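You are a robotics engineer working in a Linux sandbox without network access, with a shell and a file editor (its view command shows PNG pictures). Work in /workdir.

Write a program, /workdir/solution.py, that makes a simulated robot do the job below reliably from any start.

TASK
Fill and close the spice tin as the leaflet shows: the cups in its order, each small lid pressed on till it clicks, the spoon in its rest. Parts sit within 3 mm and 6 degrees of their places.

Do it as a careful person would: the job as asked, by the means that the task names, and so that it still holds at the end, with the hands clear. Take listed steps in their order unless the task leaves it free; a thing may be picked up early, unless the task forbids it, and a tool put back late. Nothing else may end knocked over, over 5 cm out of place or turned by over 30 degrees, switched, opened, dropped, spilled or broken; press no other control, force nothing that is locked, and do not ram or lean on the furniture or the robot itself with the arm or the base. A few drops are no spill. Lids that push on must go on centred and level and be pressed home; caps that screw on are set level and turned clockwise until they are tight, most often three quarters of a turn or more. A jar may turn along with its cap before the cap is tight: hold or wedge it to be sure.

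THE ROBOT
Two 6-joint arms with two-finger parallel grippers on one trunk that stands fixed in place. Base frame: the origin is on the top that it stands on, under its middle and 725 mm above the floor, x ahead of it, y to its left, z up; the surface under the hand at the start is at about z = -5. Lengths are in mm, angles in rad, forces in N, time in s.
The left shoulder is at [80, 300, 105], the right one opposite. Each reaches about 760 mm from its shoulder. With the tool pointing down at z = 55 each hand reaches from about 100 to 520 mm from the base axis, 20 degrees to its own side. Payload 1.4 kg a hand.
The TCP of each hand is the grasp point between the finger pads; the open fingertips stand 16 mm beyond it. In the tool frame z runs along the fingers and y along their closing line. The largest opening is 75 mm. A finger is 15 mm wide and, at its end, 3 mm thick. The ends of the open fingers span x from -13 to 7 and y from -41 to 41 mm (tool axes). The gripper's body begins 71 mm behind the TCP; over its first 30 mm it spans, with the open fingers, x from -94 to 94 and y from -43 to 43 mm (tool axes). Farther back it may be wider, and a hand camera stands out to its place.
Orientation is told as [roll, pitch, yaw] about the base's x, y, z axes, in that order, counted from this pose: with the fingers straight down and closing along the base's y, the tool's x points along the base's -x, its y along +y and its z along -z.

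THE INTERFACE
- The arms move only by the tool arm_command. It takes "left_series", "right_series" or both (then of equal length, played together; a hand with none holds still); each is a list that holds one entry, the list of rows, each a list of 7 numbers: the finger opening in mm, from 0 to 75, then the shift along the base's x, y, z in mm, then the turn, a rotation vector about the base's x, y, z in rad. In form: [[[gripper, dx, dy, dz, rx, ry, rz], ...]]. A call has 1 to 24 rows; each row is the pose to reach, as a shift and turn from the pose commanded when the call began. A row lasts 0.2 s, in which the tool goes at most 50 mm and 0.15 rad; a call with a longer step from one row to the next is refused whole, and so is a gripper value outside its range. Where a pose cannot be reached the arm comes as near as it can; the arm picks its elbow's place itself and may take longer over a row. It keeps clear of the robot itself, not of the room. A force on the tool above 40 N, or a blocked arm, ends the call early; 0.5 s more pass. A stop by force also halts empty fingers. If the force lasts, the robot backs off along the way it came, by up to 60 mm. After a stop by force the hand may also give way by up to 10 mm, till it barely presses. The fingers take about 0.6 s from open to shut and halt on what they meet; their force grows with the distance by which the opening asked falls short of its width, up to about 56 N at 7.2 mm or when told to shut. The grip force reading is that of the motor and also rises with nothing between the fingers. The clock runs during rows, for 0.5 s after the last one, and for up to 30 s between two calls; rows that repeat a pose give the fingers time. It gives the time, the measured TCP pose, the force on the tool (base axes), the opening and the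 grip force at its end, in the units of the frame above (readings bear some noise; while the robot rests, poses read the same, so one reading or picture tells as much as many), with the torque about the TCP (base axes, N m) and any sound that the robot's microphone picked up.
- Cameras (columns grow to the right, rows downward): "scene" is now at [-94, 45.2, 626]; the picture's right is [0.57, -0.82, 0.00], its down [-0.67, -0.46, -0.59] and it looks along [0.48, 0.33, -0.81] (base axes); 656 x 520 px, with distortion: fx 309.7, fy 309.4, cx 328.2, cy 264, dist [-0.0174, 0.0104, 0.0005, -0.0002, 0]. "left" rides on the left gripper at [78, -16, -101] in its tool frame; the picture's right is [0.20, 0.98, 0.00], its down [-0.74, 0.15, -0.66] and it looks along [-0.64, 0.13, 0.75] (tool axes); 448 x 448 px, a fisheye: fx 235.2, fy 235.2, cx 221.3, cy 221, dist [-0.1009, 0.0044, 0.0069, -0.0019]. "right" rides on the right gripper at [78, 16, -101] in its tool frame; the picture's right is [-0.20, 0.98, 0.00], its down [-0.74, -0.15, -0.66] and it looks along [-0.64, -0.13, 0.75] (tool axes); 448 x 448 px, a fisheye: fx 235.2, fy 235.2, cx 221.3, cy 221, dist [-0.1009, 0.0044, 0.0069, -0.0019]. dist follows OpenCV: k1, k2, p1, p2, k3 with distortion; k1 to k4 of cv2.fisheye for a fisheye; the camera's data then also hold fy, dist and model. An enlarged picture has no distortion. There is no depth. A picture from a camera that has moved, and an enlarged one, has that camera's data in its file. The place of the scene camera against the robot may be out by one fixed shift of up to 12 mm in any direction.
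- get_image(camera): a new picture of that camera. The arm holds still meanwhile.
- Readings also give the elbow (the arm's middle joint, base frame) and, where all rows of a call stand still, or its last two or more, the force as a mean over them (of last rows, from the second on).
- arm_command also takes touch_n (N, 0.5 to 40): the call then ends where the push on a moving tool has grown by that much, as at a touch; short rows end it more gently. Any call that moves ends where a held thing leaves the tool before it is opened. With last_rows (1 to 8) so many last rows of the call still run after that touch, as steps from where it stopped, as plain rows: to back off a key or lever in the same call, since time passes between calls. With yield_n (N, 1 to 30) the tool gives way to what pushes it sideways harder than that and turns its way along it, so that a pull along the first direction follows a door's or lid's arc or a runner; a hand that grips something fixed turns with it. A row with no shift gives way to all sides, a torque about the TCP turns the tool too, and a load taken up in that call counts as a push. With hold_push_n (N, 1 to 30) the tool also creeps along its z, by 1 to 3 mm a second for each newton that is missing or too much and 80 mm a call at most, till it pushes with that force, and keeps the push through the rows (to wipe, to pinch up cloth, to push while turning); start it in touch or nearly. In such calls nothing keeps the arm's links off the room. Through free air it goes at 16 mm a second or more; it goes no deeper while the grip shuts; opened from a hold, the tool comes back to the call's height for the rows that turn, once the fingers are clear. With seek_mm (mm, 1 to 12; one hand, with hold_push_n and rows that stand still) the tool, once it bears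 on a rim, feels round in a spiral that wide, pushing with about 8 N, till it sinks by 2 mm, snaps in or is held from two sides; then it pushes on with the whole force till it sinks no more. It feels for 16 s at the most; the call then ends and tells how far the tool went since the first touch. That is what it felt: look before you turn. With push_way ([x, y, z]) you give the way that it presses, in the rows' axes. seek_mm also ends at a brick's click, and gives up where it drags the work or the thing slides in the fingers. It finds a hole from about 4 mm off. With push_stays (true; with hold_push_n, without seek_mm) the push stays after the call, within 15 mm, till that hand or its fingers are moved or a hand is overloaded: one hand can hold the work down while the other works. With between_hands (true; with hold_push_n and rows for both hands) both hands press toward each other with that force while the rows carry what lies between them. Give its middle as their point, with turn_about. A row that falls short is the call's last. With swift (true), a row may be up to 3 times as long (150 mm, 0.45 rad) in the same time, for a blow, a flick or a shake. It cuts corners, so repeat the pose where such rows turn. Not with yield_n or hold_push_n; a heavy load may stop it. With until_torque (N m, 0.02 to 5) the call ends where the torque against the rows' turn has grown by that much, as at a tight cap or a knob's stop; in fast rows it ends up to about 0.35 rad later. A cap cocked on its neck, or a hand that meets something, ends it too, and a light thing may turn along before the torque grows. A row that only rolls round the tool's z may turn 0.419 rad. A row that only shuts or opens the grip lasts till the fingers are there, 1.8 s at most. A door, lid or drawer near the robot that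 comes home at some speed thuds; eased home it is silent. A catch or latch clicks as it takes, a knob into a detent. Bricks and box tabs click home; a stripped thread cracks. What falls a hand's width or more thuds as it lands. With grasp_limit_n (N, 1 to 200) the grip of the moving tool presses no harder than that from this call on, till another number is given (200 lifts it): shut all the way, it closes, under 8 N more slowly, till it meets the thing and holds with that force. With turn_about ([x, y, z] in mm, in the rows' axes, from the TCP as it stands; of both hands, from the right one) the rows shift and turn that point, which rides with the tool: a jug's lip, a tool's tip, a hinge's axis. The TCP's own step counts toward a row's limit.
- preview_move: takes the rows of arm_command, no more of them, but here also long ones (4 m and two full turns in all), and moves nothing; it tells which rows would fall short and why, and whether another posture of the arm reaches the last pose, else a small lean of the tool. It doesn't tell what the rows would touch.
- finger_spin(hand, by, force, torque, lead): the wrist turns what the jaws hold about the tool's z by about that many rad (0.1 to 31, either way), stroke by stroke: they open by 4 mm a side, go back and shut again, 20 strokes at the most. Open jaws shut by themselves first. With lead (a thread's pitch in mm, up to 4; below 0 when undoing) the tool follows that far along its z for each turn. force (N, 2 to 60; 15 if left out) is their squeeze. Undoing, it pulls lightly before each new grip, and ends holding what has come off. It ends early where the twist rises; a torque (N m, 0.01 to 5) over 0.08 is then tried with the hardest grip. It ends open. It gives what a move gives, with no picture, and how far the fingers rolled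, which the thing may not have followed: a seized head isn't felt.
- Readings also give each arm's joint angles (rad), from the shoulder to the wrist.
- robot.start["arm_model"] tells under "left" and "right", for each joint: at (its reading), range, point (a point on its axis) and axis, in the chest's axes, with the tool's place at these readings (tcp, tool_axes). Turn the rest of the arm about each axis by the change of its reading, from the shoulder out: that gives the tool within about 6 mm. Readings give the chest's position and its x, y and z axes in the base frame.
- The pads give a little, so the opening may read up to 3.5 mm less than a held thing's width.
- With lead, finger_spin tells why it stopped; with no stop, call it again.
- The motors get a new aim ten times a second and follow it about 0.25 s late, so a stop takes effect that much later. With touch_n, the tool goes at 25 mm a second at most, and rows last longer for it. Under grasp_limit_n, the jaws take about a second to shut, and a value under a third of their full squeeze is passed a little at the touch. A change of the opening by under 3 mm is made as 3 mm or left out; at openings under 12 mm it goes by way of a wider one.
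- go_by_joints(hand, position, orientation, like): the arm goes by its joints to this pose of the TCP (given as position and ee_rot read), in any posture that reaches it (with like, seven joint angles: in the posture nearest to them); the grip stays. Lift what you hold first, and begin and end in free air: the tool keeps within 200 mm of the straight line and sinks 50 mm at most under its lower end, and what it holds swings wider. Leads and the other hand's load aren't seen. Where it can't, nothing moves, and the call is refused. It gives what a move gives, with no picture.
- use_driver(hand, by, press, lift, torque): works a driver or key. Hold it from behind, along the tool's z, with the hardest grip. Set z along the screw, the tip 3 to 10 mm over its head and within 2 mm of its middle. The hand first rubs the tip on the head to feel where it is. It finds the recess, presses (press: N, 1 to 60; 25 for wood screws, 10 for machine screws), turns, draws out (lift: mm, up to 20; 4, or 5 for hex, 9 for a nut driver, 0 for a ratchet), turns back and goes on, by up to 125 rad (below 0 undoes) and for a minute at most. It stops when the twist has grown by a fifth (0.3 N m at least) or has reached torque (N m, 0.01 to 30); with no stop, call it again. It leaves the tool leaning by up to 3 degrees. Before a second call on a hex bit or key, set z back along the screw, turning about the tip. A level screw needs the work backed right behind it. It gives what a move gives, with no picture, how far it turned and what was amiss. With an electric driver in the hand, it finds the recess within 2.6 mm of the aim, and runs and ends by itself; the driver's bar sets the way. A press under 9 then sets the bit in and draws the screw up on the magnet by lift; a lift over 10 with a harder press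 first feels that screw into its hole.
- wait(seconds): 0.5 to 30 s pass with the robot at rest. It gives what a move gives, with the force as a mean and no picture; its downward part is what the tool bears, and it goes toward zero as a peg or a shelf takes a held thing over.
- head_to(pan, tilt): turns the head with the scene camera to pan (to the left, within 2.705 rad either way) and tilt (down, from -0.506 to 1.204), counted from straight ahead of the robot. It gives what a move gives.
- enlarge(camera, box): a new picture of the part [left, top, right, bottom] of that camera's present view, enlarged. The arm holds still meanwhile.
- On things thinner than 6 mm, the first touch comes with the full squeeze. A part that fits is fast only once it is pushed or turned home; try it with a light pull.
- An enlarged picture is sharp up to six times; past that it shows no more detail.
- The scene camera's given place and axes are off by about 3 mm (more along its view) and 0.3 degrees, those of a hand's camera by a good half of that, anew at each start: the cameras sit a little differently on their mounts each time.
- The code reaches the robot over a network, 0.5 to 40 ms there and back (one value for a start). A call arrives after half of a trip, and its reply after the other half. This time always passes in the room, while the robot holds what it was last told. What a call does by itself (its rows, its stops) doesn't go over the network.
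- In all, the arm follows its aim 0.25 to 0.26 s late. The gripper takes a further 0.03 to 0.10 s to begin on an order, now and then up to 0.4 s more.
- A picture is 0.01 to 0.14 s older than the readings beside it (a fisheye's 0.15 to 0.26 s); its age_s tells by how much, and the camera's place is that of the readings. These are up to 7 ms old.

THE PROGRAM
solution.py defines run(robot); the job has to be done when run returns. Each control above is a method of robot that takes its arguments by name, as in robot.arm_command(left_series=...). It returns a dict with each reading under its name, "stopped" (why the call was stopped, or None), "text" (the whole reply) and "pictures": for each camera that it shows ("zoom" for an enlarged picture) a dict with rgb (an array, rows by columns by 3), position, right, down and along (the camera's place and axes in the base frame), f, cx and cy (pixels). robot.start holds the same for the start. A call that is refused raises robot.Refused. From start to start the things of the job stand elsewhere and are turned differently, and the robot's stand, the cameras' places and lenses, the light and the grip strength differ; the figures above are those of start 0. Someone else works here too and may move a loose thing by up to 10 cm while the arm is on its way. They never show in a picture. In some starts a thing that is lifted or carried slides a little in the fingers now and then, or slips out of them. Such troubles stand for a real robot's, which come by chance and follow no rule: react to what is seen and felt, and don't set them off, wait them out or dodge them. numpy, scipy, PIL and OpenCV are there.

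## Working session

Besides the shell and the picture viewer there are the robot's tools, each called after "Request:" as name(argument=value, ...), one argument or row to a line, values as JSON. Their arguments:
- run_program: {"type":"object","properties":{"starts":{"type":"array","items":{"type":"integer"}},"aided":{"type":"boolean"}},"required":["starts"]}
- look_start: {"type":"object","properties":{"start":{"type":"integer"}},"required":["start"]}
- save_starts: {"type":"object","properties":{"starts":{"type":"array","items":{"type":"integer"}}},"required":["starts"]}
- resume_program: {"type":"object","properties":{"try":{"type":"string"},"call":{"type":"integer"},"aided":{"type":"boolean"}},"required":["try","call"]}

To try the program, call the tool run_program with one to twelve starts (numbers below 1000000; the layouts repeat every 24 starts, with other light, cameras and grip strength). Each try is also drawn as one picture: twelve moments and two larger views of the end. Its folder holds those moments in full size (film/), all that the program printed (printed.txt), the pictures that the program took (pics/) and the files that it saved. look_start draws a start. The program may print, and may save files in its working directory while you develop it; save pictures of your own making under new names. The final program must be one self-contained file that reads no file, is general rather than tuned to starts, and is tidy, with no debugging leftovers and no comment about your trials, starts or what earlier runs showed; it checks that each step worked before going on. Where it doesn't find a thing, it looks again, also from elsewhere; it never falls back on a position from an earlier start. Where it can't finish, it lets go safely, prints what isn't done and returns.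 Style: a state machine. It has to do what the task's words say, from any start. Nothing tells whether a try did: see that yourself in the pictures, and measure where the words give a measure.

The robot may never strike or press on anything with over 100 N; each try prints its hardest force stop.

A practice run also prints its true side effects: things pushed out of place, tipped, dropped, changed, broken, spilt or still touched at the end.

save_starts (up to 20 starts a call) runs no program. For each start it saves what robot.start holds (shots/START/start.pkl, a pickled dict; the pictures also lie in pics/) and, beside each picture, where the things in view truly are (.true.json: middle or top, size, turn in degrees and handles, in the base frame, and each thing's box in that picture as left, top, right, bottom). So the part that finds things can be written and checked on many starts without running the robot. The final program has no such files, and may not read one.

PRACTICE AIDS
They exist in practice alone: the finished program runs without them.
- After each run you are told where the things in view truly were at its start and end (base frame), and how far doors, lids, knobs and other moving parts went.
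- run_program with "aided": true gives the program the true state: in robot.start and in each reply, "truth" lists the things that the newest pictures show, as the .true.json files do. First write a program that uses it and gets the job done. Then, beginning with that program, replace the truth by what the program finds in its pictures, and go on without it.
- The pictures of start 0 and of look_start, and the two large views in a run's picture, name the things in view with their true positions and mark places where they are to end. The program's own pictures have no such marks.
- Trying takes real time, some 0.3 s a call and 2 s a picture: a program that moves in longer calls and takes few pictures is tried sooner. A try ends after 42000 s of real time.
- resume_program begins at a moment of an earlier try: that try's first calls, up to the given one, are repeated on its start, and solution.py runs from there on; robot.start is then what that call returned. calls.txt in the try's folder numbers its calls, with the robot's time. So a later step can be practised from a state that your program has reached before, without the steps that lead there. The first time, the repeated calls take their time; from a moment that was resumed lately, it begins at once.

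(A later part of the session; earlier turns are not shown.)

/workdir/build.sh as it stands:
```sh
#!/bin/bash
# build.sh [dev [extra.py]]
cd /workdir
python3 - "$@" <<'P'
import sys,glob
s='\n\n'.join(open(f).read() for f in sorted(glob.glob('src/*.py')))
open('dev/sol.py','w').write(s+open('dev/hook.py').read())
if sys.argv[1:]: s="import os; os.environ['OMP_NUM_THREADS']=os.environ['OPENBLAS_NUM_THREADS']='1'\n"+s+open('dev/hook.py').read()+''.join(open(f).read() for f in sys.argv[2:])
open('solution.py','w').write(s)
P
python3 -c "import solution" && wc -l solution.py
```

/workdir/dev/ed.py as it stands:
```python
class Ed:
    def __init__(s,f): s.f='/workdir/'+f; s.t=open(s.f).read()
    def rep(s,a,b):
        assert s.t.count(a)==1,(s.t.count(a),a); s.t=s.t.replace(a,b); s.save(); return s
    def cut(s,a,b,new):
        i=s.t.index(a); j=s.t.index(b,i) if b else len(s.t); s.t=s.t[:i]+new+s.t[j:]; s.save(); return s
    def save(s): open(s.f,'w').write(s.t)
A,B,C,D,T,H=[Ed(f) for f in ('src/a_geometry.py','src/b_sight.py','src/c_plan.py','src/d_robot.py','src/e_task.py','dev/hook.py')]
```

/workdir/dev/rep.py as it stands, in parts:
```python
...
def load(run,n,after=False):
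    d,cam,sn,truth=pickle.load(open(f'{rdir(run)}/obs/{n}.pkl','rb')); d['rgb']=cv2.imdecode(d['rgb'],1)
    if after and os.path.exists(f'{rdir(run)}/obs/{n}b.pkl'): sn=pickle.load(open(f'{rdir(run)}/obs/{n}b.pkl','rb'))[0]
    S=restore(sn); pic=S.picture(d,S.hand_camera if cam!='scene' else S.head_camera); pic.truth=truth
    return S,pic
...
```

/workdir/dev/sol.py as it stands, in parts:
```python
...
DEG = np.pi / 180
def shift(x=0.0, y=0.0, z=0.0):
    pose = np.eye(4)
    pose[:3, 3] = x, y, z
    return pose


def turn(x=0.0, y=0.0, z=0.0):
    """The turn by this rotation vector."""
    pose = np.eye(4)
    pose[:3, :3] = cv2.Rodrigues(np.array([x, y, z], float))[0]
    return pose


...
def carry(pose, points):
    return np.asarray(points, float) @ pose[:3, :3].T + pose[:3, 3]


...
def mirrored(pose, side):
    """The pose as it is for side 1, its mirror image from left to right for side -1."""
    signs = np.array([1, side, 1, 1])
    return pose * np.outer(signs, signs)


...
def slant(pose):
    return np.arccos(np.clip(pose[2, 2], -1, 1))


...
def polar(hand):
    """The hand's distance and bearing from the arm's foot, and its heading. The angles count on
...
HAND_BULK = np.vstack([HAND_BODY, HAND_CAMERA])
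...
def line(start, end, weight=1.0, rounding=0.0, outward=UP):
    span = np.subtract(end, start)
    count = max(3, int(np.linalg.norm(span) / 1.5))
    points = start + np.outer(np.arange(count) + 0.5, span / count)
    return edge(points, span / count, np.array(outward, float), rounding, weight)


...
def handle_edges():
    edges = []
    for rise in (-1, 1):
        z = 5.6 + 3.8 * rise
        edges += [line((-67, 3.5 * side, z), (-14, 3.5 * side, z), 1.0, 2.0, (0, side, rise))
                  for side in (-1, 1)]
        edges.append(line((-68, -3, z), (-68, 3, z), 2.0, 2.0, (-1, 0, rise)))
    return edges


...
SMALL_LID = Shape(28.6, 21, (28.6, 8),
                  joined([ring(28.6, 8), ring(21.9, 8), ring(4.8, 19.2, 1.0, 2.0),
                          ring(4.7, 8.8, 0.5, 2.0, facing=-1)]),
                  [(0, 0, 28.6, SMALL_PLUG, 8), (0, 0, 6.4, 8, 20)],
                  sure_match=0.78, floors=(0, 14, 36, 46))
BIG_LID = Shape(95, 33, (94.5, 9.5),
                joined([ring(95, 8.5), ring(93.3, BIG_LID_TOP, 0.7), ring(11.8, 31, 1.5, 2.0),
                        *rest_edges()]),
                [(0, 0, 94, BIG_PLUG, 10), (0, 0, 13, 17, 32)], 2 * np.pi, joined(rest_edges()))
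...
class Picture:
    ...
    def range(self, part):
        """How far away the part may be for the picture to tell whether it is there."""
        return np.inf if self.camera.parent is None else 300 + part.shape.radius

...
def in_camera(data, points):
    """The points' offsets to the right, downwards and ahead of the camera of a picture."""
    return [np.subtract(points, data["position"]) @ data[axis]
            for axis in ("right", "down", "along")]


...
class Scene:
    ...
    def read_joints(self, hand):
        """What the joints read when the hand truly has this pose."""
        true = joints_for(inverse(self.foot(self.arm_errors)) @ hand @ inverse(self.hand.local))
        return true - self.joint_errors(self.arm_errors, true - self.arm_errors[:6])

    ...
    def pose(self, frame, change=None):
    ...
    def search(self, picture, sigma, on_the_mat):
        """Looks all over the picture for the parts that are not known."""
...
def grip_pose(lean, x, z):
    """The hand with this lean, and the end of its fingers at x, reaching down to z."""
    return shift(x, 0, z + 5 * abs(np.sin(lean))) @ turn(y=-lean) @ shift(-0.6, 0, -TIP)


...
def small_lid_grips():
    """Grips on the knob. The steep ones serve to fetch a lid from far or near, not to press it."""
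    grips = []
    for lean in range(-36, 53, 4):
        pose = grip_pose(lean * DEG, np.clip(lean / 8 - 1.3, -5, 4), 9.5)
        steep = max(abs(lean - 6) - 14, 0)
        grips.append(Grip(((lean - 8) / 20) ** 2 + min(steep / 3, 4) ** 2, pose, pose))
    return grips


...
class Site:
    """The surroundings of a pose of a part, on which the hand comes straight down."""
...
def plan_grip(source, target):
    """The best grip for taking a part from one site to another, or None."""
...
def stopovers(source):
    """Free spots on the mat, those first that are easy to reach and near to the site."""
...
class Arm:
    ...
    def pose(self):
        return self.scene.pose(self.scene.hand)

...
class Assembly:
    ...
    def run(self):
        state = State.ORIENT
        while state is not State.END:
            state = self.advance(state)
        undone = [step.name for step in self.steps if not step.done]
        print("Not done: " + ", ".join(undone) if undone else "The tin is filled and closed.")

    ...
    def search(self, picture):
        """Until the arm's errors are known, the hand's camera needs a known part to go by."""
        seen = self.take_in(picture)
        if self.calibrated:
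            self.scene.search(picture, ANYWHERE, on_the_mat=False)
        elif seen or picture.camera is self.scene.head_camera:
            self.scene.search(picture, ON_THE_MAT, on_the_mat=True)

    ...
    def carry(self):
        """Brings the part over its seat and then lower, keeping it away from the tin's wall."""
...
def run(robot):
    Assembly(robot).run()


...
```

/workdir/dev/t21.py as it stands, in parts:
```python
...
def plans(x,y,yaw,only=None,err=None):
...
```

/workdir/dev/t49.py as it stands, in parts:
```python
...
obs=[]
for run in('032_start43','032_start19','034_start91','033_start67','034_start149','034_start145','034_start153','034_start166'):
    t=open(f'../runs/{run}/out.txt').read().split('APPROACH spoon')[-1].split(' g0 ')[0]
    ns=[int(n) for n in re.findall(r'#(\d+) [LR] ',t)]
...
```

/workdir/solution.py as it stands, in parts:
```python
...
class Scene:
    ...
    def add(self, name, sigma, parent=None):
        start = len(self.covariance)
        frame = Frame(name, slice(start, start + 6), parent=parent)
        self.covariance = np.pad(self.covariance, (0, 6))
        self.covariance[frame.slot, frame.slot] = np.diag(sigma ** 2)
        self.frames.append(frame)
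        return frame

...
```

```bash
cd /workdir/dev; cat > e47.py <<'E'
from ed import *
A.rep('''        z = 5.6 + 3.8 * rise
        edges += [line((-67, 3.5 * side, z), (-14, 3.5 * side, z), 1.0, 2.0, (0, side, rise))''','''        z = 5.5 + 3.5 * rise
        edges += [line((-67, 3.85 * side, z), (-14, 3.85 * side, z), 1.0, 2.0, (0, side, rise))''')
C.rep("for lean in range(-36, 53, 4):","for lean in (*range(-36, 53, 4), 54):")
C.rep("np.clip(lean / 8 - 1.3, -5, 4), 9.5)","np.clip(lean / 8 - 1.3, -5, 4), max(9.5, lean - 40))")
E
python3 e47.py; cd ..; ./build.sh dev; cd dev; cat > t45.py <<'E'
from t21 import *
for l in(48,52,54): print(l,carry(grip_pose(l*DEG,4,max(9.5,l-40)),HAND_BULK)[:,2].min())
plans(-216,551,184,only=[13])
for run,n in(('033_start58',160),('032_start34',151),('031_start34',150)):
    while not os.path.exists(f'../runs/{run}/obs/{n}.pkl'): n-=1
    S,_=load(run,n,True)
    for shape in (SMALL_LID,BIG_LID):
        p=max([p for p in S.parts if p.shape is shape],key=lambda p:S.pose(p)[1,3])
        for q in S.parts: q.known=q is p or q.shape is not SMALL_LID
        src=Site(S,p,S.pose(p)); g=plan_grip(src,Site(S,p,stopovers(src)[0]))
        if not g: print(run,'none',S.pose(p)[:3,3]); continue
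        h=S.pose(p)@g.reach
        print(run,n,S.pose(p)[:3,3],'cost %.1f lean %.0f'%(g.cost,slant(h)/DEG),polar(h)*[1,57.3,57.3],'elbow %.2f'%S.read_joints(h)[2],'cam z %.0f'%carry(h,HAND_BULK)[:,2].min())
E
OMP_NUM_THREADS=1 python3 t45.py
```

```text
1931 solution.py
48 16.656957070328232
52 8.45270173204091
54 4.723321358389562
-216 551 184 13 NONE 1s
033_start58 none [-154.4  963.2   -0. ]
033_start58 none [-350.   845.4   -0. ]
032_start34 none [-150.4  960.9   -0. ]
032_start34 none [-345.8  842.8   -0. ]
031_start34 none [-147.7  961.3   -0. ]
031_start34 none [-343.2  843.4   -0. ]
```

```bash
cd /workdir/dev; cat > e48.py <<'E'
from ed import *
C.rep("for lean in (*range(-36, 53, 4), 54):","for lean in range(-36, 49, 4):")
C.rep("np.clip(lean / 8 - 1.3, -5, 4), max(9.5, lean - 40))","np.clip(lean / 8 - 1.3, -5, 4), 9.5)")
E
python3 e48.py; cd ..; ./build.sh
awk 'length>100{print FILENAME": "FNR": "length}' solution.py; python3 -m pyflakes solution.py 2>&1 | head; python3 - <<'E'
import re,collections,ast
s=open('/workdir/solution.py').read()
c=collections.Counter(re.findall(r'[A-Za-z_]\w*',s))
t=ast.parse(s); names=set()
for n in ast.walk(t):
    if isinstance(n,(ast.FunctionDef,ast.ClassDef)): names.add(n.name)
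    if isinstance(n,ast.Name) and isinstance(n.ctx,ast.Store): names.add(n.id)
    if isinstance(n,ast.Attribute) and isinstance(n.ctx,ast.Store): names.add(n.attr)
    if isinstance(n,ast.arg): names.add(n.arg)
print([n for n in names if c[n]==1])
print(re.findall(r'.*print\(.*',s)); print(re.findall(r'.*\b(?:open\(|trial|debug|truth)\b.*',s))
E
```

```text
1865 solution.py
python3.13: No module named pyflakes
['grasp', 'orient', 'choose', 'recover', 'release', 'seek', 'align', 'put_back', 'approach', 'set_down', 'withdraw']
['        print("Not done: " + ", ".join(undone) if undone else "The tin is filled and closed.")', '            print(f"{state.name}, {self.step.name}: {setback}")', '        print(f"CHECK, {self.step.name}: it is not on its seat")']
[]
```

```bash
cd /workdir; ls runs/033_start132/pics | head -4; cat > dev/t50.py <<'E'
from rep import *
import glob,json,re
tiles=[]
for run in('033_start132','033_start133','033_start134','032_start63','033_start137','033_start138','033_start67','033_start140','033_start141','033_start142','033_start143','033_start58'):
    f=sorted(glob.glob(f'../runs/{run}/pics/*scene.png'))[-1]; d=json.load(open(f[:-3]+'json')); im=cv2.imread(f)
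    m=re.search(r'mat \[(.*?)\] (-?1)',open(f'../runs/{run}/out.txt').read()); v=np.array(m[1].split(),float); s=int(m[2])
    M=mirrored(shift(v[0],v[1])@turn(z=v[5]*DEG),s)
    u,w=np.meshgrid(np.linspace(230,-210,400),np.linspace(310,-10,290))
    P=carry(M,np.dstack([187+w*np.sin(.52),u,w*np.cos(.52)])); x,y,z=in_camera(d,P)
    t=cv2.remap(im,(d['cx']+d['f']*x/z).astype('f4'),(d['cy']+d['f']*y/z).astype('f4'),cv2.INTER_CUBIC); cv2.putText(t,run[9:],(5,285),0,.6,(0,0,255),2); tiles.append(t)
cv2.imwrite('../pics/a.png',np.vstack([np.hstack(tiles[i:i+4]) for i in(0,4,8)]))
E
cd dev; python3 t50.py
```

```text
000_left.json
000_left.png
000_right.json
000_right.png
```

View /workdir/pics/a.png

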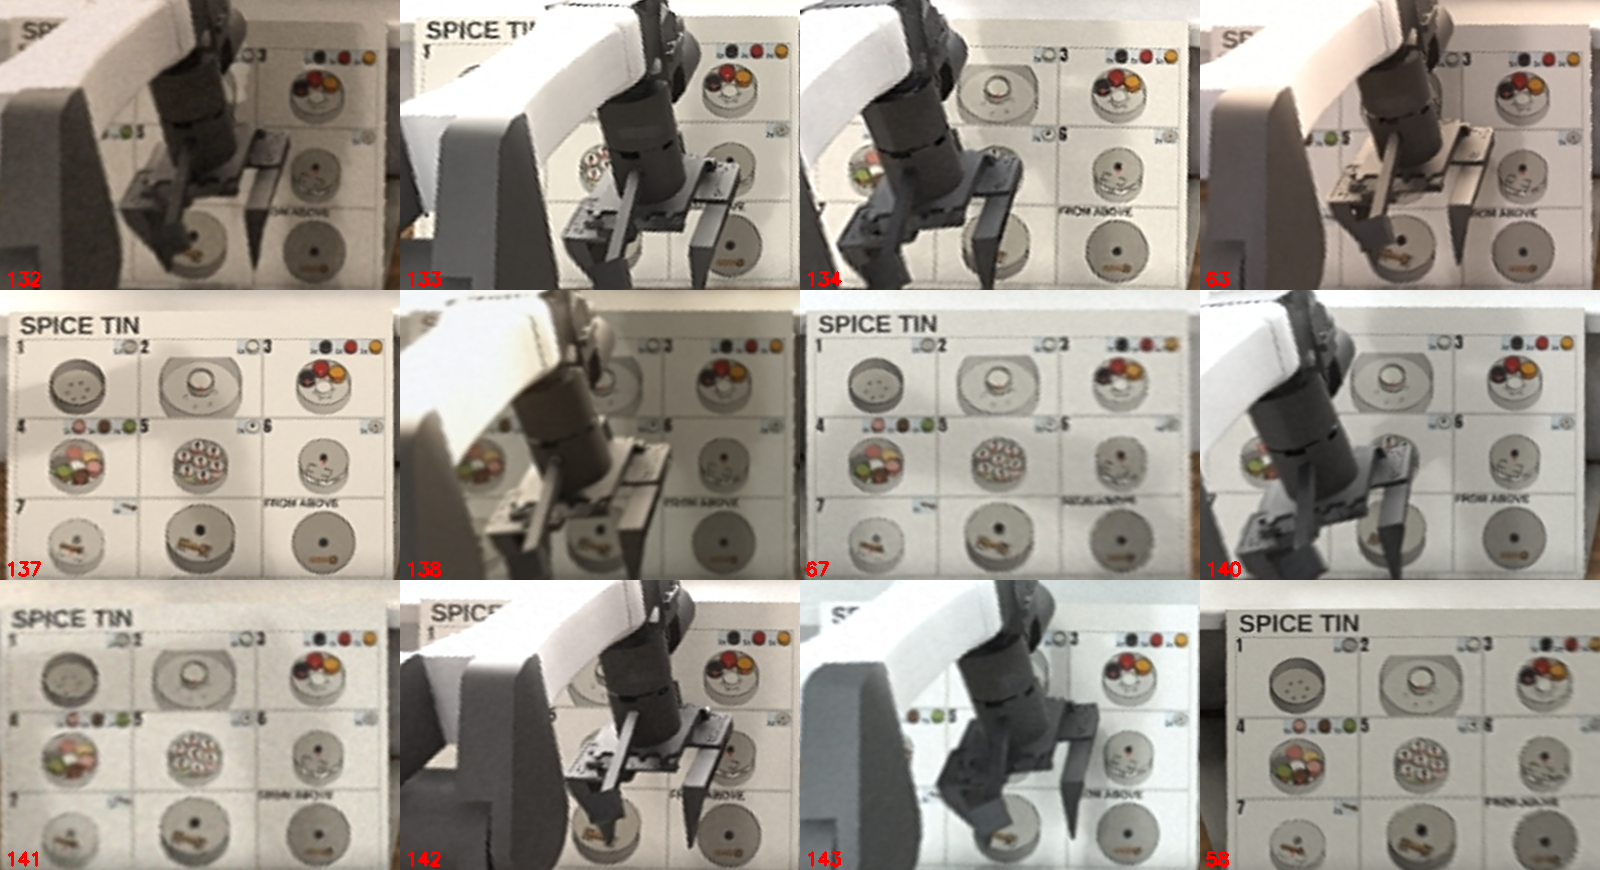

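```bash
cd /workdir; cp solution.py dev/v2_solution.py; md5sum solution.py
```

```text
92d821c417debba461bb51bfb2328a9d  solution.py
```

Request:
run_program(
  starts=[168,169,170,171,172,173,174,175,176,177,178,179],
)

```text
start 168: the program ran to its end; ended at 610 s after 471 calls; force stops 0; side effects: none; picture: runs/035_start168/film.png
truly, at the start (base frame, mm): round spice tin middle [268.0, 364.0, 36.0], turned -91.0 degrees; salt cup middle [182.0, 687.0, 21.0], turned -91.0 degrees; turmeric cup middle [180.0, 603.0, 21.0], turned -91.0 degrees; chilli cup middle [184.0, 771.0, 21.0], turned -91.0 degrees; mustard cup middle [178.0, 519.0, 21.0], turned -91.0 degrees; fennel cup middle [268.0, 685.0, 21.0], turned -91.0 degrees; cumin cup middle [264.0, 517.0, 21.0], turned -91.0 degrees; rock salt cup middle [266.0, 601.0, 21.0], turned -91.0 degrees; big tin lid middle [368.0, 62.0, 21.0], turned -91.0 degrees; spice spoon middle [287.0, 769.0, 10.0], turned -1.0 degrees; small cup lid middle [167.0, 216.0, 15.0], turned -91.0 degrees; small cup lid middle [237.0, 215.0, 15.0], turned -91.0 degrees; small cup lid middle [165.0, 132.0, 15.0], turned -91.0 degrees; small cup lid middle [235.0, 131.0, 15.0], turned -91.0 degrees; small cup lid middle [164.0, 48.0, 15.0], turned -91.0 degrees; small cup lid middle [234.0, 47.0, 15.0], turned -91.0 degrees
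truly, at the end (base frame, mm): round spice tin middle [268.0, 364.0, 36.0], turned -91.0 degrees; mustard cup middle [269.0, 424.0, 25.0], turned -33.0 degrees; fennel cup middle [217.0, 394.0, 25.0], turned -178.0 degrees; cumin cup middle [216.0, 336.0, 25.0], turned -92.0 degrees; rock salt cup middle [266.0, 305.0, 25.0], turned -83.0 degrees; big tin lid middle [268.0, 365.0, 79.0], turned -92.0 degrees; spice spoon middle [217.0, 367.0, 78.0], turned -92.0 degrees; small cup lid middle [268.0, 364.0, 48.0], turned -8.0 degrees; small cup lid middle [321.0, 393.0, 48.0], turned -22.0 degrees; orange t-shirt middle [330.0, -236.0, 27.0], its own corners (two of the hem, then the upper outer ends) [[251.0, -240.0, -3.0], [323.0, -232.0, -3.0], [379.0, -335.0, -4.0], [276.0, -159.0, -4.0]], the middle of its top edge [414.0, -259.0, 0.0], 21% lying open; green work board middle [303.0, 363.0, 0.0], turned -91.0 degrees; napkin middle [106.0, 950.0, -4.0], its own corners [[-26.0, 1087.0, -4.0], [-32.0, 827.0, -4.0], [231.0, 818.0, -4.0], [236.0, 1078.0, -3.0]], 100% lying open
The tin is filled and closed.

start 169: the program ran to its end; ended at 656 s after 522 calls; force stops 0; side effects: none; picture: runs/035_start169/film.png
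truly, at the start (base frame, mm): round spice tin middle [316.0, 338.0, 41.0], turned -102.0 degrees; salt cup middle [294.0, 672.0, 26.0], turned -102.0 degrees; turmeric cup middle [276.0, 590.0, 26.0], turned -102.0 degrees; chilli cup middle [311.0, 754.0, 26.0], turned -102.0 degrees; mustard cup middle [258.0, 508.0, 26.0], turned -102.0 degrees; fennel cup middle [378.0, 654.0, 26.0], turned -102.0 degrees; cumin cup middle [342.0, 489.0, 26.0], turned -102.0 degrees; rock salt cup middle [360.0, 571.0, 26.0], turned -102.0 degrees; big tin lid middle [357.0, 22.0, 25.0], turned -102.0 degrees; spice spoon middle [412.0, 732.0, 14.0], turned -12.0 degrees; small cup lid middle [189.0, 212.0, 19.0], turned -102.0 degrees; small cup lid middle [258.0, 198.0, 19.0], turned -102.0 degrees; small cup lid middle [172.0, 130.0, 19.0], turned -102.0 degrees; small cup lid middle [240.0, 115.0, 19.0], turned -102.0 degrees; small cup lid middle [154.0, 48.0, 19.0], turned -102.0 degrees; small cup lid middle [222.0, 33.0, 19.0], turned -102.0 degrees
truly, at the end (base frame, mm): round spice tin middle [316.0, 338.0, 41.0], turned -102.0 degrees; salt cup middle [316.0, 338.0, 30.0], turned -163.0 degrees; turmeric cup middle [361.0, 298.0, 30.0], turned 149.0 degrees; chilli cup middle [373.0, 358.0, 30.0], turned -167.0 degrees; mustard cup middle [329.0, 397.0, 30.0], turned -53.0 degrees; fennel cup middle [271.0, 377.0, 30.0], turned 168.0 degrees; rock salt cup middle [304.0, 279.0, 30.0], turned 163.0 degrees; big tin lid middle [317.0, 339.0, 83.0], turned -101.0 degrees; spice spoon middle [265.0, 349.0, 82.0], turned -101.0 degrees; small cup lid middle [329.0, 397.0, 52.0], turned -112.0 degrees; small cup lid middle [316.0, 338.0, 52.0], turned -81.0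 degrees; small cup lid middle [373.0, 358.0, 52.0], turned -42.0 degrees; orange t-shirt middle [245.0, -257.0, 32.0], its own corners (two of the hem, then the upper outer ends) [[167.0, -244.0, 1.0], [239.0, -252.0, 1.0], [271.0, -364.0, 1.0], [209.0, -170.0, 1.0]], the middle of its top edge [321.0, -298.0, 5.0], 21% lying open; green work board middle [350.0, 331.0, 4.0], turned -102.0 degrees; napkin middle [285.0, 949.0, 0.0], its own corners [[185.0, 1112.0, 0.0], [123.0, 859.0, 0.0], [378.0, 793.0, 0.0], [440.0, 1045.0, 1.0]], 100% lying open
The tin is filled and closed.

start 170: the program ran to its end; ended at 642 s after 505 calls; force stops 0; side effects: none; picture: runs/035_start170/film.png
truly, at the start (base frame, mm): round spice tin middle [314.0, 297.0, 37.0], turned -103.0 degrees; salt cup middle [294.0, 631.0, 22.0], turned -103.0 degrees; turmeric cup middle [275.0, 549.0, 22.0], turned -103.0 degrees; chilli cup middle [312.0, 713.0, 22.0], turned -103.0 degrees; mustard cup middle [257.0, 467.0, 22.0], turned -103.0 degrees; fennel cup middle [378.0, 612.0, 22.0], turned -103.0 degrees; cumin cup middle [341.0, 448.0, 22.0], turned -103.0 degrees; rock salt cup middle [359.0, 530.0, 22.0], turned -103.0 degrees; big tin lid middle [352.0, -19.0, 22.0], turned -103.0 degrees; spice spoon middle [413.0, 690.0, 11.0], turned -13.0 degrees; small cup lid middle [186.0, 172.0, 16.0], turned -103.0 degrees; small cup lid middle [254.0, 157.0, 16.0], turned -103.0 degrees; small cup lid middle [167.0, 90.0, 16.0], turned -103.0 degrees; small cup lid middle [236.0, 75.0, 16.0], turned -103.0 degrees; small cup lid middle [149.0, 8.0, 16.0], turned -103.0 degrees; small cup lid middle [217.0, -7.0, 16.0], turned -103.0 degrees
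truly, at the end (base frame, mm): round spice tin middle [314.0, 297.0, 37.0], turned -103.0 degrees; salt cup middle [314.0, 298.0, 26.0], turned -174.0 degrees; turmeric cup middle [358.0, 256.0, 26.0], turned 151.0 degrees; chilli cup middle [371.0, 315.0, 26.0], turned -158.0 degrees; mustard cup middle [327.0, 356.0, 26.0], turned -54.0 degrees; fennel cup middle [268.0, 337.0, 26.0], turned 171.0 degrees; cumin cup middle [257.0, 279.0, 26.0], turned -134.0 degrees; rock salt cup middle [301.0, 239.0, 26.0], turned -114.0 degrees; big tin lid middle [313.0, 297.0, 80.0], turned -103.0 degrees; spice spoon middle [262.0, 308.0, 79.0], turned -103.0 degrees; small cup lid middle [327.0, 356.0, 49.0], turned -88.0 degrees; small cup lid middle [314.0, 298.0, 49.0], turned -27.0 degrees; small cup lid middle [371.0, 315.0, 49.0], turned -38.0 degrees; orange t-shirt middle [243.0, -277.0, 28.0], its own corners (two of the hem, then the upper outer ends) [[165.0, -263.0, -3.0], [238.0, -272.0, -3.0], [268.0, -384.0, -3.0], [208.0, -190.0, -3.0]], the middle of its top edge [320.0, -319.0, 1.0], 21% lying open; green work board middle [348.0, 289.0, 1.0], turned -103.0 degrees; napkin middle [294.0, 928.0, -3.0], its own corners [[196.0, 1092.0, -3.0], [132.0, 840.0, -3.0], [386.0, 772.0, -3.0], [450.0, 1024.0, -2.0]], 100% lying open
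The tin is filled and closed.

start 171: the program ran to its end; ended at 655 s after 523 calls; force stops 0; side effects: none; picture: runs/035_start171/film.png
truly, at the start (base frame, mm): round spice tin middle [297.0, 372.0, 37.0], turned -98.0 degrees; salt cup middle [250.0, 702.0, 22.0], turned -98.0 degrees; turmeric cup middle [238.0, 619.0, 22.0], turned -98.0 degrees; chilli cup middle [262.0, 786.0, 22.0], turned -98.0 degrees; mustard cup middle [226.0, 536.0, 22.0], turned -98.0 degrees; fennel cup middle [335.0, 690.0, 22.0], turned -98.0 degrees; cumin cup middle [312.0, 524.0, 22.0], turned -98.0 degrees; rock salt cup middle [323.0, 607.0, 22.0], turned -98.0 degrees; big tin lid middle [361.0, 60.0, 22.0], turned -98.0 degrees; spice spoon middle [364.0, 771.0, 11.0], turned -8.0 degrees; small cup lid middle [180.0, 237.0, 16.0], turned -98.0 degrees; small cup lid middle [250.0, 227.0, 16.0], turned -98.0 degrees; small cup lid middle [169.0, 153.0, 16.0], turned -98.0 degrees; small cup lid middle [238.0, 144.0, 16.0], turned -98.0 degrees; small cup lid middle [157.0, 70.0, 16.0], turned -98.0 degrees; small cup lid middle [226.0, 60.0, 16.0], turned -98.0 degrees
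truly, at the end (base frame, mm): round spice tin middle [297.0, 372.0, 37.0], turned -98.0 degrees; turmeric cup middle [345.0, 334.0, 26.0], turned 147.0 degrees; mustard cup middle [305.0, 431.0, 26.0], turned -28.0 degrees; fennel cup middle [251.0, 409.0, 26.0], turned 162.0 degrees; cumin cup middle [243.0, 349.0, 26.0], turned -138.0 degrees; rock salt cup middle [289.0, 312.0, 26.0], turned -157.0 degrees; big tin lid middle [299.0, 372.0, 80.0], turned -98.0 degrees; spice spoon middle [247.0, 380.0, 79.0], turned -98.0 degrees; small cup lid middle [297.0, 373.0, 49.0], turned -72.0 degrees; small cup lid middle [353.0, 394.0, 49.0], turned -38.0 degrees; orange t-shirt middle [272.0, -235.0, 28.0], its own corners (two of the hem, then the upper outer ends) [[193.0, -228.0, -2.0], [265.0, -230.0, -2.0], [306.0, -339.0, -3.0], [229.0, -151.0, -3.0]], the middle of its top edge [351.0, -269.0, 1.0], 21% lying open; green work board middle [332.0, 367.0, 1.0], turned -98.0 degrees; napkin middle [219.0, 971.0, -3.0], its own corners [[107.0, 1125.0, -3.0], [65.0, 869.0, -3.0], [324.0, 822.0, -3.0], [366.0, 1079.0, -2.0]], 100% lying open
The tin is filled and closed.

start 172: the program ran to its end; ended at 631 s after 504 calls; force stops 0; side effects: none; picture: runs/035_start172/film.png
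truly, at the start (base frame, mm): round spice tin middle [303.0, 321.0, 40.0], turned -100.0 degrees; salt cup middle [270.0, 654.0, 25.0], turned -100.0 degrees; turmeric cup middle [255.0, 571.0, 25.0], turned -100.0 degrees; chilli cup middle [285.0, 736.0, 25.0], turned -100.0 degrees; mustard cup middle [239.0, 488.0, 25.0], turned -100.0 degrees; fennel cup middle [355.0, 638.0, 25.0], turned -100.0 degrees; cumin cup middle [324.0, 473.0, 25.0], turned -100.0 degrees; rock salt cup middle [339.0, 555.0, 25.0], turned -100.0 degrees; big tin lid middle [354.0, 7.0, 25.0], turned -100.0 degrees; spice spoon middle [387.0, 717.0, 14.0], turned -10.0 degrees; small cup lid middle [181.0, 191.0, 19.0], turned -100.0 degrees; small cup lid middle [249.0, 178.0, 19.0], turned -100.0 degrees; small cup lid middle [165.0, 109.0, 19.0], turned -100.0 degrees; small cup lid middle [234.0, 96.0, 19.0], turned -100.0 degrees; small cup lid middle [150.0, 26.0, 19.0], turned -100.0 degrees; small cup lid middle [219.0, 13.0, 19.0], turned -100.0 degrees
truly, at the end (base frame, mm): round spice tin middle [303.0, 321.0, 40.0], turned -100.0 degrees; salt cup middle [304.0, 321.0, 29.0], turned -166.0 degrees; turmeric cup middle [349.0, 282.0, 29.0], turned 150.0 degrees; chilli cup middle [360.0, 341.0, 29.0], turned -160.0 degrees; mustard cup middle [314.0, 380.0, 29.0], turned -51.0 degrees; fennel cup middle [257.0, 359.0, 29.0], turned 170.0 degrees; cumin cup middle [247.0, 301.0, 29.0], turned -140.0 degrees; rock salt cup middle [292.0, 263.0, 29.0], turned -94.0 degrees; big tin lid middle [304.0, 322.0, 83.0], turned -101.0 degrees; spice spoon middle [253.0, 332.0, 82.0], turned -100.0 degrees; small cup lid middle [304.0, 321.0, 52.0], turned -22.0 degrees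; small cup lid middle [360.0, 341.0, 52.0], turned -35.0 degrees; orange t-shirt middle [250.0, -257.0, 31.0], its own corners (two of the hem, then the upper outer ends) [[172.0, -247.0, 1.0], [244.0, -252.0, 1.0], [280.0, -363.0, 0.0], [211.0, -171.0, 0.0]], the middle of its top edge [328.0, -295.0, 4.0], 21% lying open; green work board middle [338.0, 315.0, 4.0], turned -100.0 degrees; napkin middle [249.0, 949.0, 0.0], its own corners [[144.0, 1109.0, 0.0], [91.0, 854.0, 0.0], [347.0, 797.0, 0.0], [401.0, 1051.0, 1.0]], 100% lying open
The tin is filled and closed.

start 173: the program ran to its end; ended at 647 s after 556 calls; force stops 0; side effects: none; picture: runs/035_start173/film.png
truly, at the start (base frame, mm): round spice tin middle [280.0, 341.0, 39.0], turned -93.0 degrees; salt cup middle [202.0, 666.0, 24.0], turned -93.0 degrees; turmeric cup middle [198.0, 582.0, 24.0], turned -93.0 degrees; chilli cup middle [206.0, 750.0, 24.0], turned -93.0 degrees; mustard cup middle [194.0, 498.0, 24.0], turned -93.0 degrees; fennel cup middle [288.0, 662.0, 24.0], turned -93.0 degrees; cumin cup middle [280.0, 494.0, 24.0], turned -93.0 degrees; rock salt cup middle [284.0, 578.0, 24.0], turned -93.0 degrees; big tin lid middle [373.0, 36.0, 24.0], turned -93.0 degrees; spice spoon middle [309.0, 745.0, 13.0], turned -3.0 degrees; small cup lid middle [176.0, 196.0, 18.0], turned -93.0 degrees; small cup lid middle [246.0, 192.0, 18.0], turned -93.0 degrees; small cup lid middle [172.0, 112.0, 18.0], turned -93.0 degrees; small cup lid middle [242.0, 108.0, 18.0], turned -93.0 degrees; small cup lid middle [168.0, 28.0, 18.0], turned -93.0 degrees; small cup lid middle [238.0, 25.0, 18.0], turned -93.0 degrees
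truly, at the end (base frame, mm): round spice tin middle [280.0, 341.0, 39.0], turned -93.0 degrees; turmeric cup middle [332.0, 308.0, 28.0], turned 157.0 degrees; mustard cup middle [282.0, 401.0, 28.0], turned -24.0 degrees; fennel cup middle [229.0, 373.0, 28.0], turned 178.0 degrees; cumin cup middle [226.0, 313.0, 28.0], turned -133.0 degrees; rock salt cup middle [277.0, 281.0, 28.0], turned -123.0 degrees; big tin lid middle [281.0, 341.0, 82.0], turned -92.0 degrees; spice spoon middle [230.0, 344.0, 81.0], turned -92.0 degrees; small cup lid middle [280.0, 341.0, 51.0], turned -13.0 degrees; small cup lid middle [334.0, 368.0, 51.0], turned -13.0 degrees; orange t-shirt middle [326.0, -255.0, 30.0], its own corners (two of the hem, then the upper outer ends) [[247.0, -257.0, 0.0], [319.0, -251.0, 0.0], [372.0, -355.0, -1.0], [274.0, -176.0, -1.0]], the middle of its top edge [409.0, -280.0, 3.0], 21% lying open; green work board middle [315.0, 339.0, 3.0], turned -93.0 degrees; napkin middle [136.0, 937.0, -1.0], its own corners [[7.0, 1078.0, -1.0], [-6.0, 818.0, -1.0], [257.0, 801.0, -1.0], [270.0, 1061.0, 0.0]], 100% lying open
The tin is filled and closed.

start 174: the program ran to its end; ended at 612 s after 478 calls; force stops 0; side effects: none; picture: runs/035_start174/film.png
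truly, at the start (base frame, mm): round spice tin middle [281.0, 346.0, 35.0], turned -96.0 degrees; salt cup middle [221.0, 675.0, 20.0], turned -96.0 degrees; turmeric cup middle [212.0, 591.0, 20.0], turned -96.0 degrees; chilli cup middle [230.0, 759.0, 20.0], turned -96.0 degrees; mustard cup middle [204.0, 508.0, 20.0], turned -96.0 degrees; fennel cup middle [307.0, 666.0, 20.0], turned -96.0 degrees; cumin cup middle [289.0, 499.0, 20.0], turned -96.0 degrees; rock salt cup middle [298.0, 583.0, 20.0], turned -96.0 degrees; big tin lid middle [356.0, 37.0, 20.0], turned -96.0 degrees; spice spoon middle [332.0, 748.0, 9.0], turned -6.0 degrees; small cup lid middle [169.0, 207.0, 14.0], turned -96.0 degrees; small cup lid middle [238.0, 200.0, 14.0], turned -96.0 degrees; small cup lid middle [160.0, 123.0, 14.0], turned -96.0 degrees; small cup lid middle [230.0, 116.0, 14.0], turned -96.0 degrees; small cup lid middle [151.0, 40.0, 14.0], turned -96.0 degrees; small cup lid middle [221.0, 33.0, 14.0], turned -96.0 degrees
truly, at the end (base frame, mm): round spice tin middle [281.0, 346.0, 35.0], turned -96.0 degrees; mustard cup middle [287.0, 405.0, 24.0], turned -33.0 degrees; fennel cup middle [232.0, 381.0, 24.0], turned 173.0 degrees; cumin cup middle [226.0, 322.0, 24.0], turned -117.0 degrees; rock salt cup middle [274.0, 287.0, 24.0], turned -88.0 degrees; big tin lid middle [281.0, 346.0, 78.0], turned -96.0 degrees; spice spoon middle [229.0, 351.0, 77.0], turned -95.0 degrees; small cup lid middle [280.0, 347.0, 47.0], turned -13.0 degrees; small cup lid middle [335.0, 371.0, 47.0], turned -33.0 degrees; orange t-shirt middle [292.0, -238.0, 26.0], its own corners (two of the hem, then the upper outer ends) [[213.0, -235.0, -4.0], [285.0, -233.0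, -4.0], [332.0, -340.0, -5.0], [244.0, -156.0, -5.0]], the middle of its top edge [373.0, -268.0, -1.0], 21% lying open; green work board middle [315.0, 342.0, -1.0], turned -96.0 degrees; napkin middle [167.0, 962.0, -5.0], its own corners [[46.0, 1110.0, -5.0], [19.0, 851.0, -5.0], [280.0, 821.0, -5.0], [307.0, 1079.0, -4.0]], 100% lying open
The tin is filled and closed.

start 175: the program ran to its end; ended at 659 s after 537 calls; force stops 0; side effects: none; picture: runs/035_start175/film.png
truly, at the start (base frame, mm): round spice tin middle [325.0, 351.0, 34.0], turned -102.0 degrees; salt cup middle [302.0, 684.0, 19.0], turned -102.0 degrees; turmeric cup middle [284.0, 602.0, 19.0], turned -102.0 degrees; chilli cup middle [320.0, 766.0, 19.0], turned -102.0 degrees; mustard cup middle [267.0, 520.0, 19.0], turned -102.0 degrees; fennel cup middle [386.0, 666.0, 19.0], turned -102.0 degrees; cumin cup middle [351.0, 502.0, 19.0], turned -102.0 degrees; rock salt cup middle [368.0, 584.0, 19.0], turned -102.0 degrees; big tin lid middle [367.0, 35.0, 18.0], turned -102.0 degrees; spice spoon middle [420.0, 745.0, 7.0], turned -12.0 degrees; small cup lid middle [199.0, 225.0, 12.0], turned -102.0 degrees; small cup lid middle [267.0, 210.0, 12.0], turned -102.0 degrees; small cup lid middle [181.0, 143.0, 12.0], turned -102.0 degrees; small cup lid middle [250.0, 128.0, 12.0], turned -102.0 degrees; small cup lid middle [164.0, 60.0, 12.0], turned -102.0 degrees; small cup lid middle [232.0, 46.0, 12.0], turned -102.0 degrees
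truly, at the end (base frame, mm): round spice tin middle [325.0, 351.0, 34.0], turned -102.0 degrees; salt cup middle [325.0, 351.0, 23.0], turned -158.0 degrees; turmeric cup middle [369.0, 311.0, 23.0], turned 146.0 degrees; chilli cup middle [382.0, 369.0, 23.0], turned -157.0 degrees; mustard cup middle [337.0, 410.0, 23.0], turned -53.0 degrees; fennel cup middle [281.0, 390.0, 23.0], turned 168.0 degrees; cumin cup middle [269.0, 332.0, 23.0], turned -142.0 degrees; rock salt cup middle [312.0, 292.0, 23.0], turned -174.0 degrees; big tin lid middle [326.0, 352.0, 76.0], turned -102.0 degrees; spice spoon middle [275.0, 364.0, 75.0], turned -103.0 degrees; small cup lid middle [337.0, 410.0, 45.0], turned -118.0 degrees; small cup lid middle [325.0, 351.0, 45.0], turned -77.0 degrees; small cup lid middle [382.0, 369.0, 45.0], turned -48.0 degrees; small cup lid middle [312.0, 292.0, 45.0], turned -54.0 degrees; orange t-shirt middle [255.0, -243.0, 24.0], its own corners (two of the hem, then the upper outer ends) [[177.0, -231.0, -6.0], [249.0, -238.0, -6.0], [282.0, -350.0, -6.0], [217.0, -157.0, -6.0]], the middle of its top edge [332.0, -283.0, -2.0], 21% lying open; green work board middle [360.0, 344.0, -3.0], turned -102.0 degrees
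CARRY, rock salt cup: a move ended early: stopped in row 6 (left hand): the held thing left the tool; the commanded pose is now the measured one
The tin is filled and closed.

start 176: the program ran to its end; ended at 641 s after 492 calls; force stops 0; side effects: none; picture: runs/035_start176/film.png
truly, at the start (base frame, mm): round spice tin middle [286.0, 302.0, 36.0], turned -102.0 degrees; salt cup middle [261.0, 636.0, 21.0], turned -102.0 degrees; turmeric cup middle [244.0, 554.0, 21.0], turned -102.0 degrees; chilli cup middle [279.0, 718.0, 21.0], turned -102.0 degrees; mustard cup middle [227.0, 471.0, 21.0], turned -102.0 degrees; fennel cup middle [345.0, 618.0, 21.0], turned -102.0 degrees; cumin cup middle [311.0, 454.0, 21.0], turned -102.0 degrees; rock salt cup middle [328.0, 536.0, 21.0], turned -102.0 degrees; big tin lid middle [329.0, -13.0, 20.0], turned -102.0 degrees; small cup lid middle [160.0, 176.0, 14.0], turned -102.0 degrees; small cup lid middle [229.0, 161.0, 14.0], turned -102.0 degrees; small cup lid middle [143.0, 93.0, 14.0], turned -102.0 degrees; small cup lid middle [211.0, 79.0, 14.0], turned -102.0 degrees; small cup lid middle [125.0, 11.0, 14.0], turned -102.0 degrees; small cup lid middle [194.0, -3.0, 14.0], turned -102.0 degrees; small cup lid middle [108.0, -71.0, 14.0], turned -102.0 degrees
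truly, at the end (base frame, mm): round spice tin middle [286.0, 302.0, 36.0], turned -102.0 degrees; salt cup middle [287.0, 303.0, 25.0], turned -168.0 degrees; turmeric cup middle [330.0, 262.0, 25.0], turned 149.0 degrees; chilli cup middle [344.0, 320.0, 25.0], turned -161.0 degrees; mustard cup middle [298.0, 361.0, 25.0], turned -57.0 degrees; fennel cup middle [242.0, 342.0, 25.0], turned 169.0 degrees; cumin cup middle [229.0, 284.0, 25.0], turned -144.0 degrees; rock salt cup middle [273.0, 245.0, 25.0], turned -116.0 degrees; big tin lid middle [286.0, 303.0, 78.0], turned -102.0 degrees; spice spoon middle [235.0, 314.0, 77.0], turned -102.0 degrees; small cup lid middle [298.0, 361.0, 47.0], turned -97.0 degrees; small cup lid middle [287.0, 303.0, 47.0], turned -22.0 degrees; orange t-shirt middle [221.0, -264.0, 27.0], its own corners (two of the hem, then the upper outer ends) [[143.0, -251.0, -4.0], [215.0, -259.0, -4.0], [247.0, -371.0, -4.0], [184.0, -177.0, -4.0]], the middle of its top edge [297.0, -305.0, 0.0], 21% lying open; green work board middle [320.0, 295.0, -1.0], turned -102.0 degrees; napkin middle [259.0, 942.0, -5.0], its own corners [[159.0, 1105.0, -5.0], [97.0, 852.0, -5.0], [352.0, 786.0, -5.0], [413.0, 1039.0, -4.0]], 100% lying open
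CARRY, salt cup: a move ended early: stopped in row 13 (left hand): the held thing left the tool; the commanded pose is now the measured one
The tin is filled and closed.

start 177: the program ran to its end; ended at 653 s after 505 calls; force stops 0; side effects: none; picture: runs/035_start177/film.png
truly, at the start (base frame, mm): round spice tin middle [319.0, 317.0, 37.0], turned -98.0 degrees; salt cup middle [273.0, 648.0, 22.0], turned -98.0 degrees; turmeric cup middle [261.0, 565.0, 22.0], turned -98.0 degrees; chilli cup middle [285.0, 732.0, 22.0], turned -98.0 degrees; mustard cup middle [249.0, 482.0, 22.0], turned -98.0 degrees; fennel cup middle [358.0, 636.0, 22.0], turned -98.0 degrees; cumin cup middle [334.0, 470.0, 22.0], turned -98.0 degrees; rock salt cup middle [346.0, 553.0, 22.0], turned -98.0 degrees; big tin lid middle [382.0, 5.0, 21.0], turned -98.0 degrees; spice spoon middle [387.0, 717.0, 10.0], turned -8.0 degrees; small cup lid middle [201.0, 183.0, 15.0], turned -98.0 degrees; small cup lid middle [270.0, 173.0, 15.0], turned -98.0 degrees; small cup lid middle [189.0, 100.0, 15.0], turned -98.0 degrees; small cup lid middle [258.0, 90.0, 15.0], turned -98.0 degrees; small cup lid middle [177.0, 17.0, 15.0], turned -98.0 degrees; small cup lid middle [246.0, 7.0, 15.0], turned -98.0 degrees
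truly, at the end (base frame, mm): round spice tin middle [319.0, 317.0, 37.0], turned -98.0 degrees; salt cup middle [320.0, 318.0, 26.0], turned -169.0 degrees; turmeric cup middle [366.0, 279.0, 26.0], turned 156.0 degrees; chilli cup middle [375.0, 341.0, 26.0], turned -150.0 degrees; mustard cup middle [327.0, 376.0, 26.0], turned -49.0 degrees; fennel cup middle [271.0, 355.0, 26.0], turned 172.0 degrees; cumin cup middle [264.0, 295.0, 26.0], turned -140.0 degrees; rock salt cup middle [310.0, 258.0, 26.0], turned -143.0 degrees; big tin lid middle [320.0, 317.0, 79.0], turned -98.0 degrees; spice spoon middle [269.0, 325.0, 78.0], turned -97.0 degrees; small cup lid middle [320.0, 318.0, 48.0], turned -23.0 degrees; small cup lid middle [375.0, 341.0, 48.0], turned -38.0 degrees; orange t-shirt middle [301.0, -283.0, 28.0], its own corners (two of the hem, then the upper outer ends) [[222.0, -277.0, -3.0], [294.0, -278.0, -3.0], [336.0, -387.0, -3.0], [257.0, -200.0, -3.0]], the middle of its top edge [380.0, -317.0, 1.0], 21% lying open; napkin middle [230.0, 921.0, -4.0], its own corners [[116.0, 1074.0, -4.0], [77.0, 817.0, -4.0], [337.0, 775.0, -4.0], [376.0, 1032.0, -3.0]], 100% lying open; green work board middle [353.0, 312.0, 0.0], turned -98.0 degrees
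CARRY, cumin cup: a move ended early: stopped in row 6 (left hand): the held thing left the tool; the commanded pose is now the measured one
The tin is filled and closed.

start 178: the program ran to its end; ended at 581 s after 462 calls; force stops 0; side effects: none; picture: runs/035_start178/film.png
truly, at the start (base frame, mm): round spice tin middle [246.0, 354.0, 31.0], turned -86.0 degrees; salt cup middle [128.0, 667.0, 16.0], turned -86.0 degrees; turmeric cup middle [135.0, 583.0, 16.0], turned -86.0 degrees; chilli cup middle [122.0, 751.0, 16.0], turned -86.0 degrees; mustard cup middle [141.0, 499.0, 16.0], turned -86.0 degrees; fennel cup middle [214.0, 673.0, 16.0], turned -86.0 degrees; cumin cup middle [227.0, 506.0, 16.0], turned -86.0 degrees; rock salt cup middle [221.0, 590.0, 16.0], turned -86.0 degrees; big tin lid middle [376.0, 63.0, 16.0], turned -86.0 degrees; spice spoon middle [224.0, 759.0, 5.0], turned 4.0 degrees; small cup lid middle [161.0, 197.0, 10.0], turned -86.0 degrees; small cup lid middle [231.0, 202.0, 10.0], turned -86.0 degrees; small cup lid middle [167.0, 113.0, 10.0], turned -86.0 degrees; small cup lid middle [237.0, 119.0, 10.0], turned -86.0 degrees; small cup lid middle [174.0, 29.0, 10.0], turned -86.0 degrees; small cup lid middle [244.0, 35.0, 10.0], turned -86.0 degrees
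truly, at the end (base frame, mm): round spice tin middle [246.0, 354.0, 31.0], turned -86.0 degrees; cumin cup middle [197.0, 320.0, 20.0], turned -102.0 degrees; rock salt cup middle [251.0, 295.0, 20.0], turned -82.0 degrees; big tin lid middle [246.0, 354.0, 74.0], turned -85.0 degrees; spice spoon middle [194.0, 350.0, 73.0], turned -84.0 degrees; small cup lid middle [246.0, 353.0, 43.0], turned 13.0 degrees; small cup lid middle [296.0, 388.0, 43.0], turned -17.0 degrees; small cup lid middle [251.0, 295.0, 43.0], turned -22.0 degrees; orange t-shirt middle [348.0, -236.0, 22.0], its own corners (two of the hem, then the upper outer ends) [[270.0, -246.0, -8.0], [341.0, -232.0, -8.0], [405.0, -330.0, -9.0], [287.0, -163.0, -9.0]], the middle of its top edge [433.0, -251.0, -5.0], 21% lying open; green work board middle [281.0, 357.0, -5.0], turned -86.0 degrees; napkin middle [25.0, 927.0, -9.0], its own corners [[-119.0, 1053.0, -9.0], [-102.0, 793.0, -9.0], [161.0, 806.0, -9.0], [144.0, 1066.0, -8.0]], 100% lying open
The tin is filled and closed.

start 179: the simulator could not run this start; take another
```

```bash
cd /workdir && md5sum solution.py dev/v2_solution.py && wc -l solution.py && ls runs | tail -15
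```

```text
92d821c417debba461bb51bfb2328a9d  solution.py
92d821c417debba461bb51bfb2328a9d  dev/v2_solution.py
1865 solution.py
034_start153
034_start155
034_start166
034_start91
035_start168
035_start169
035_start170
035_start171
035_start172
035_start173
035_start174
035_start175
035_start176
035_start177
035_start178
```

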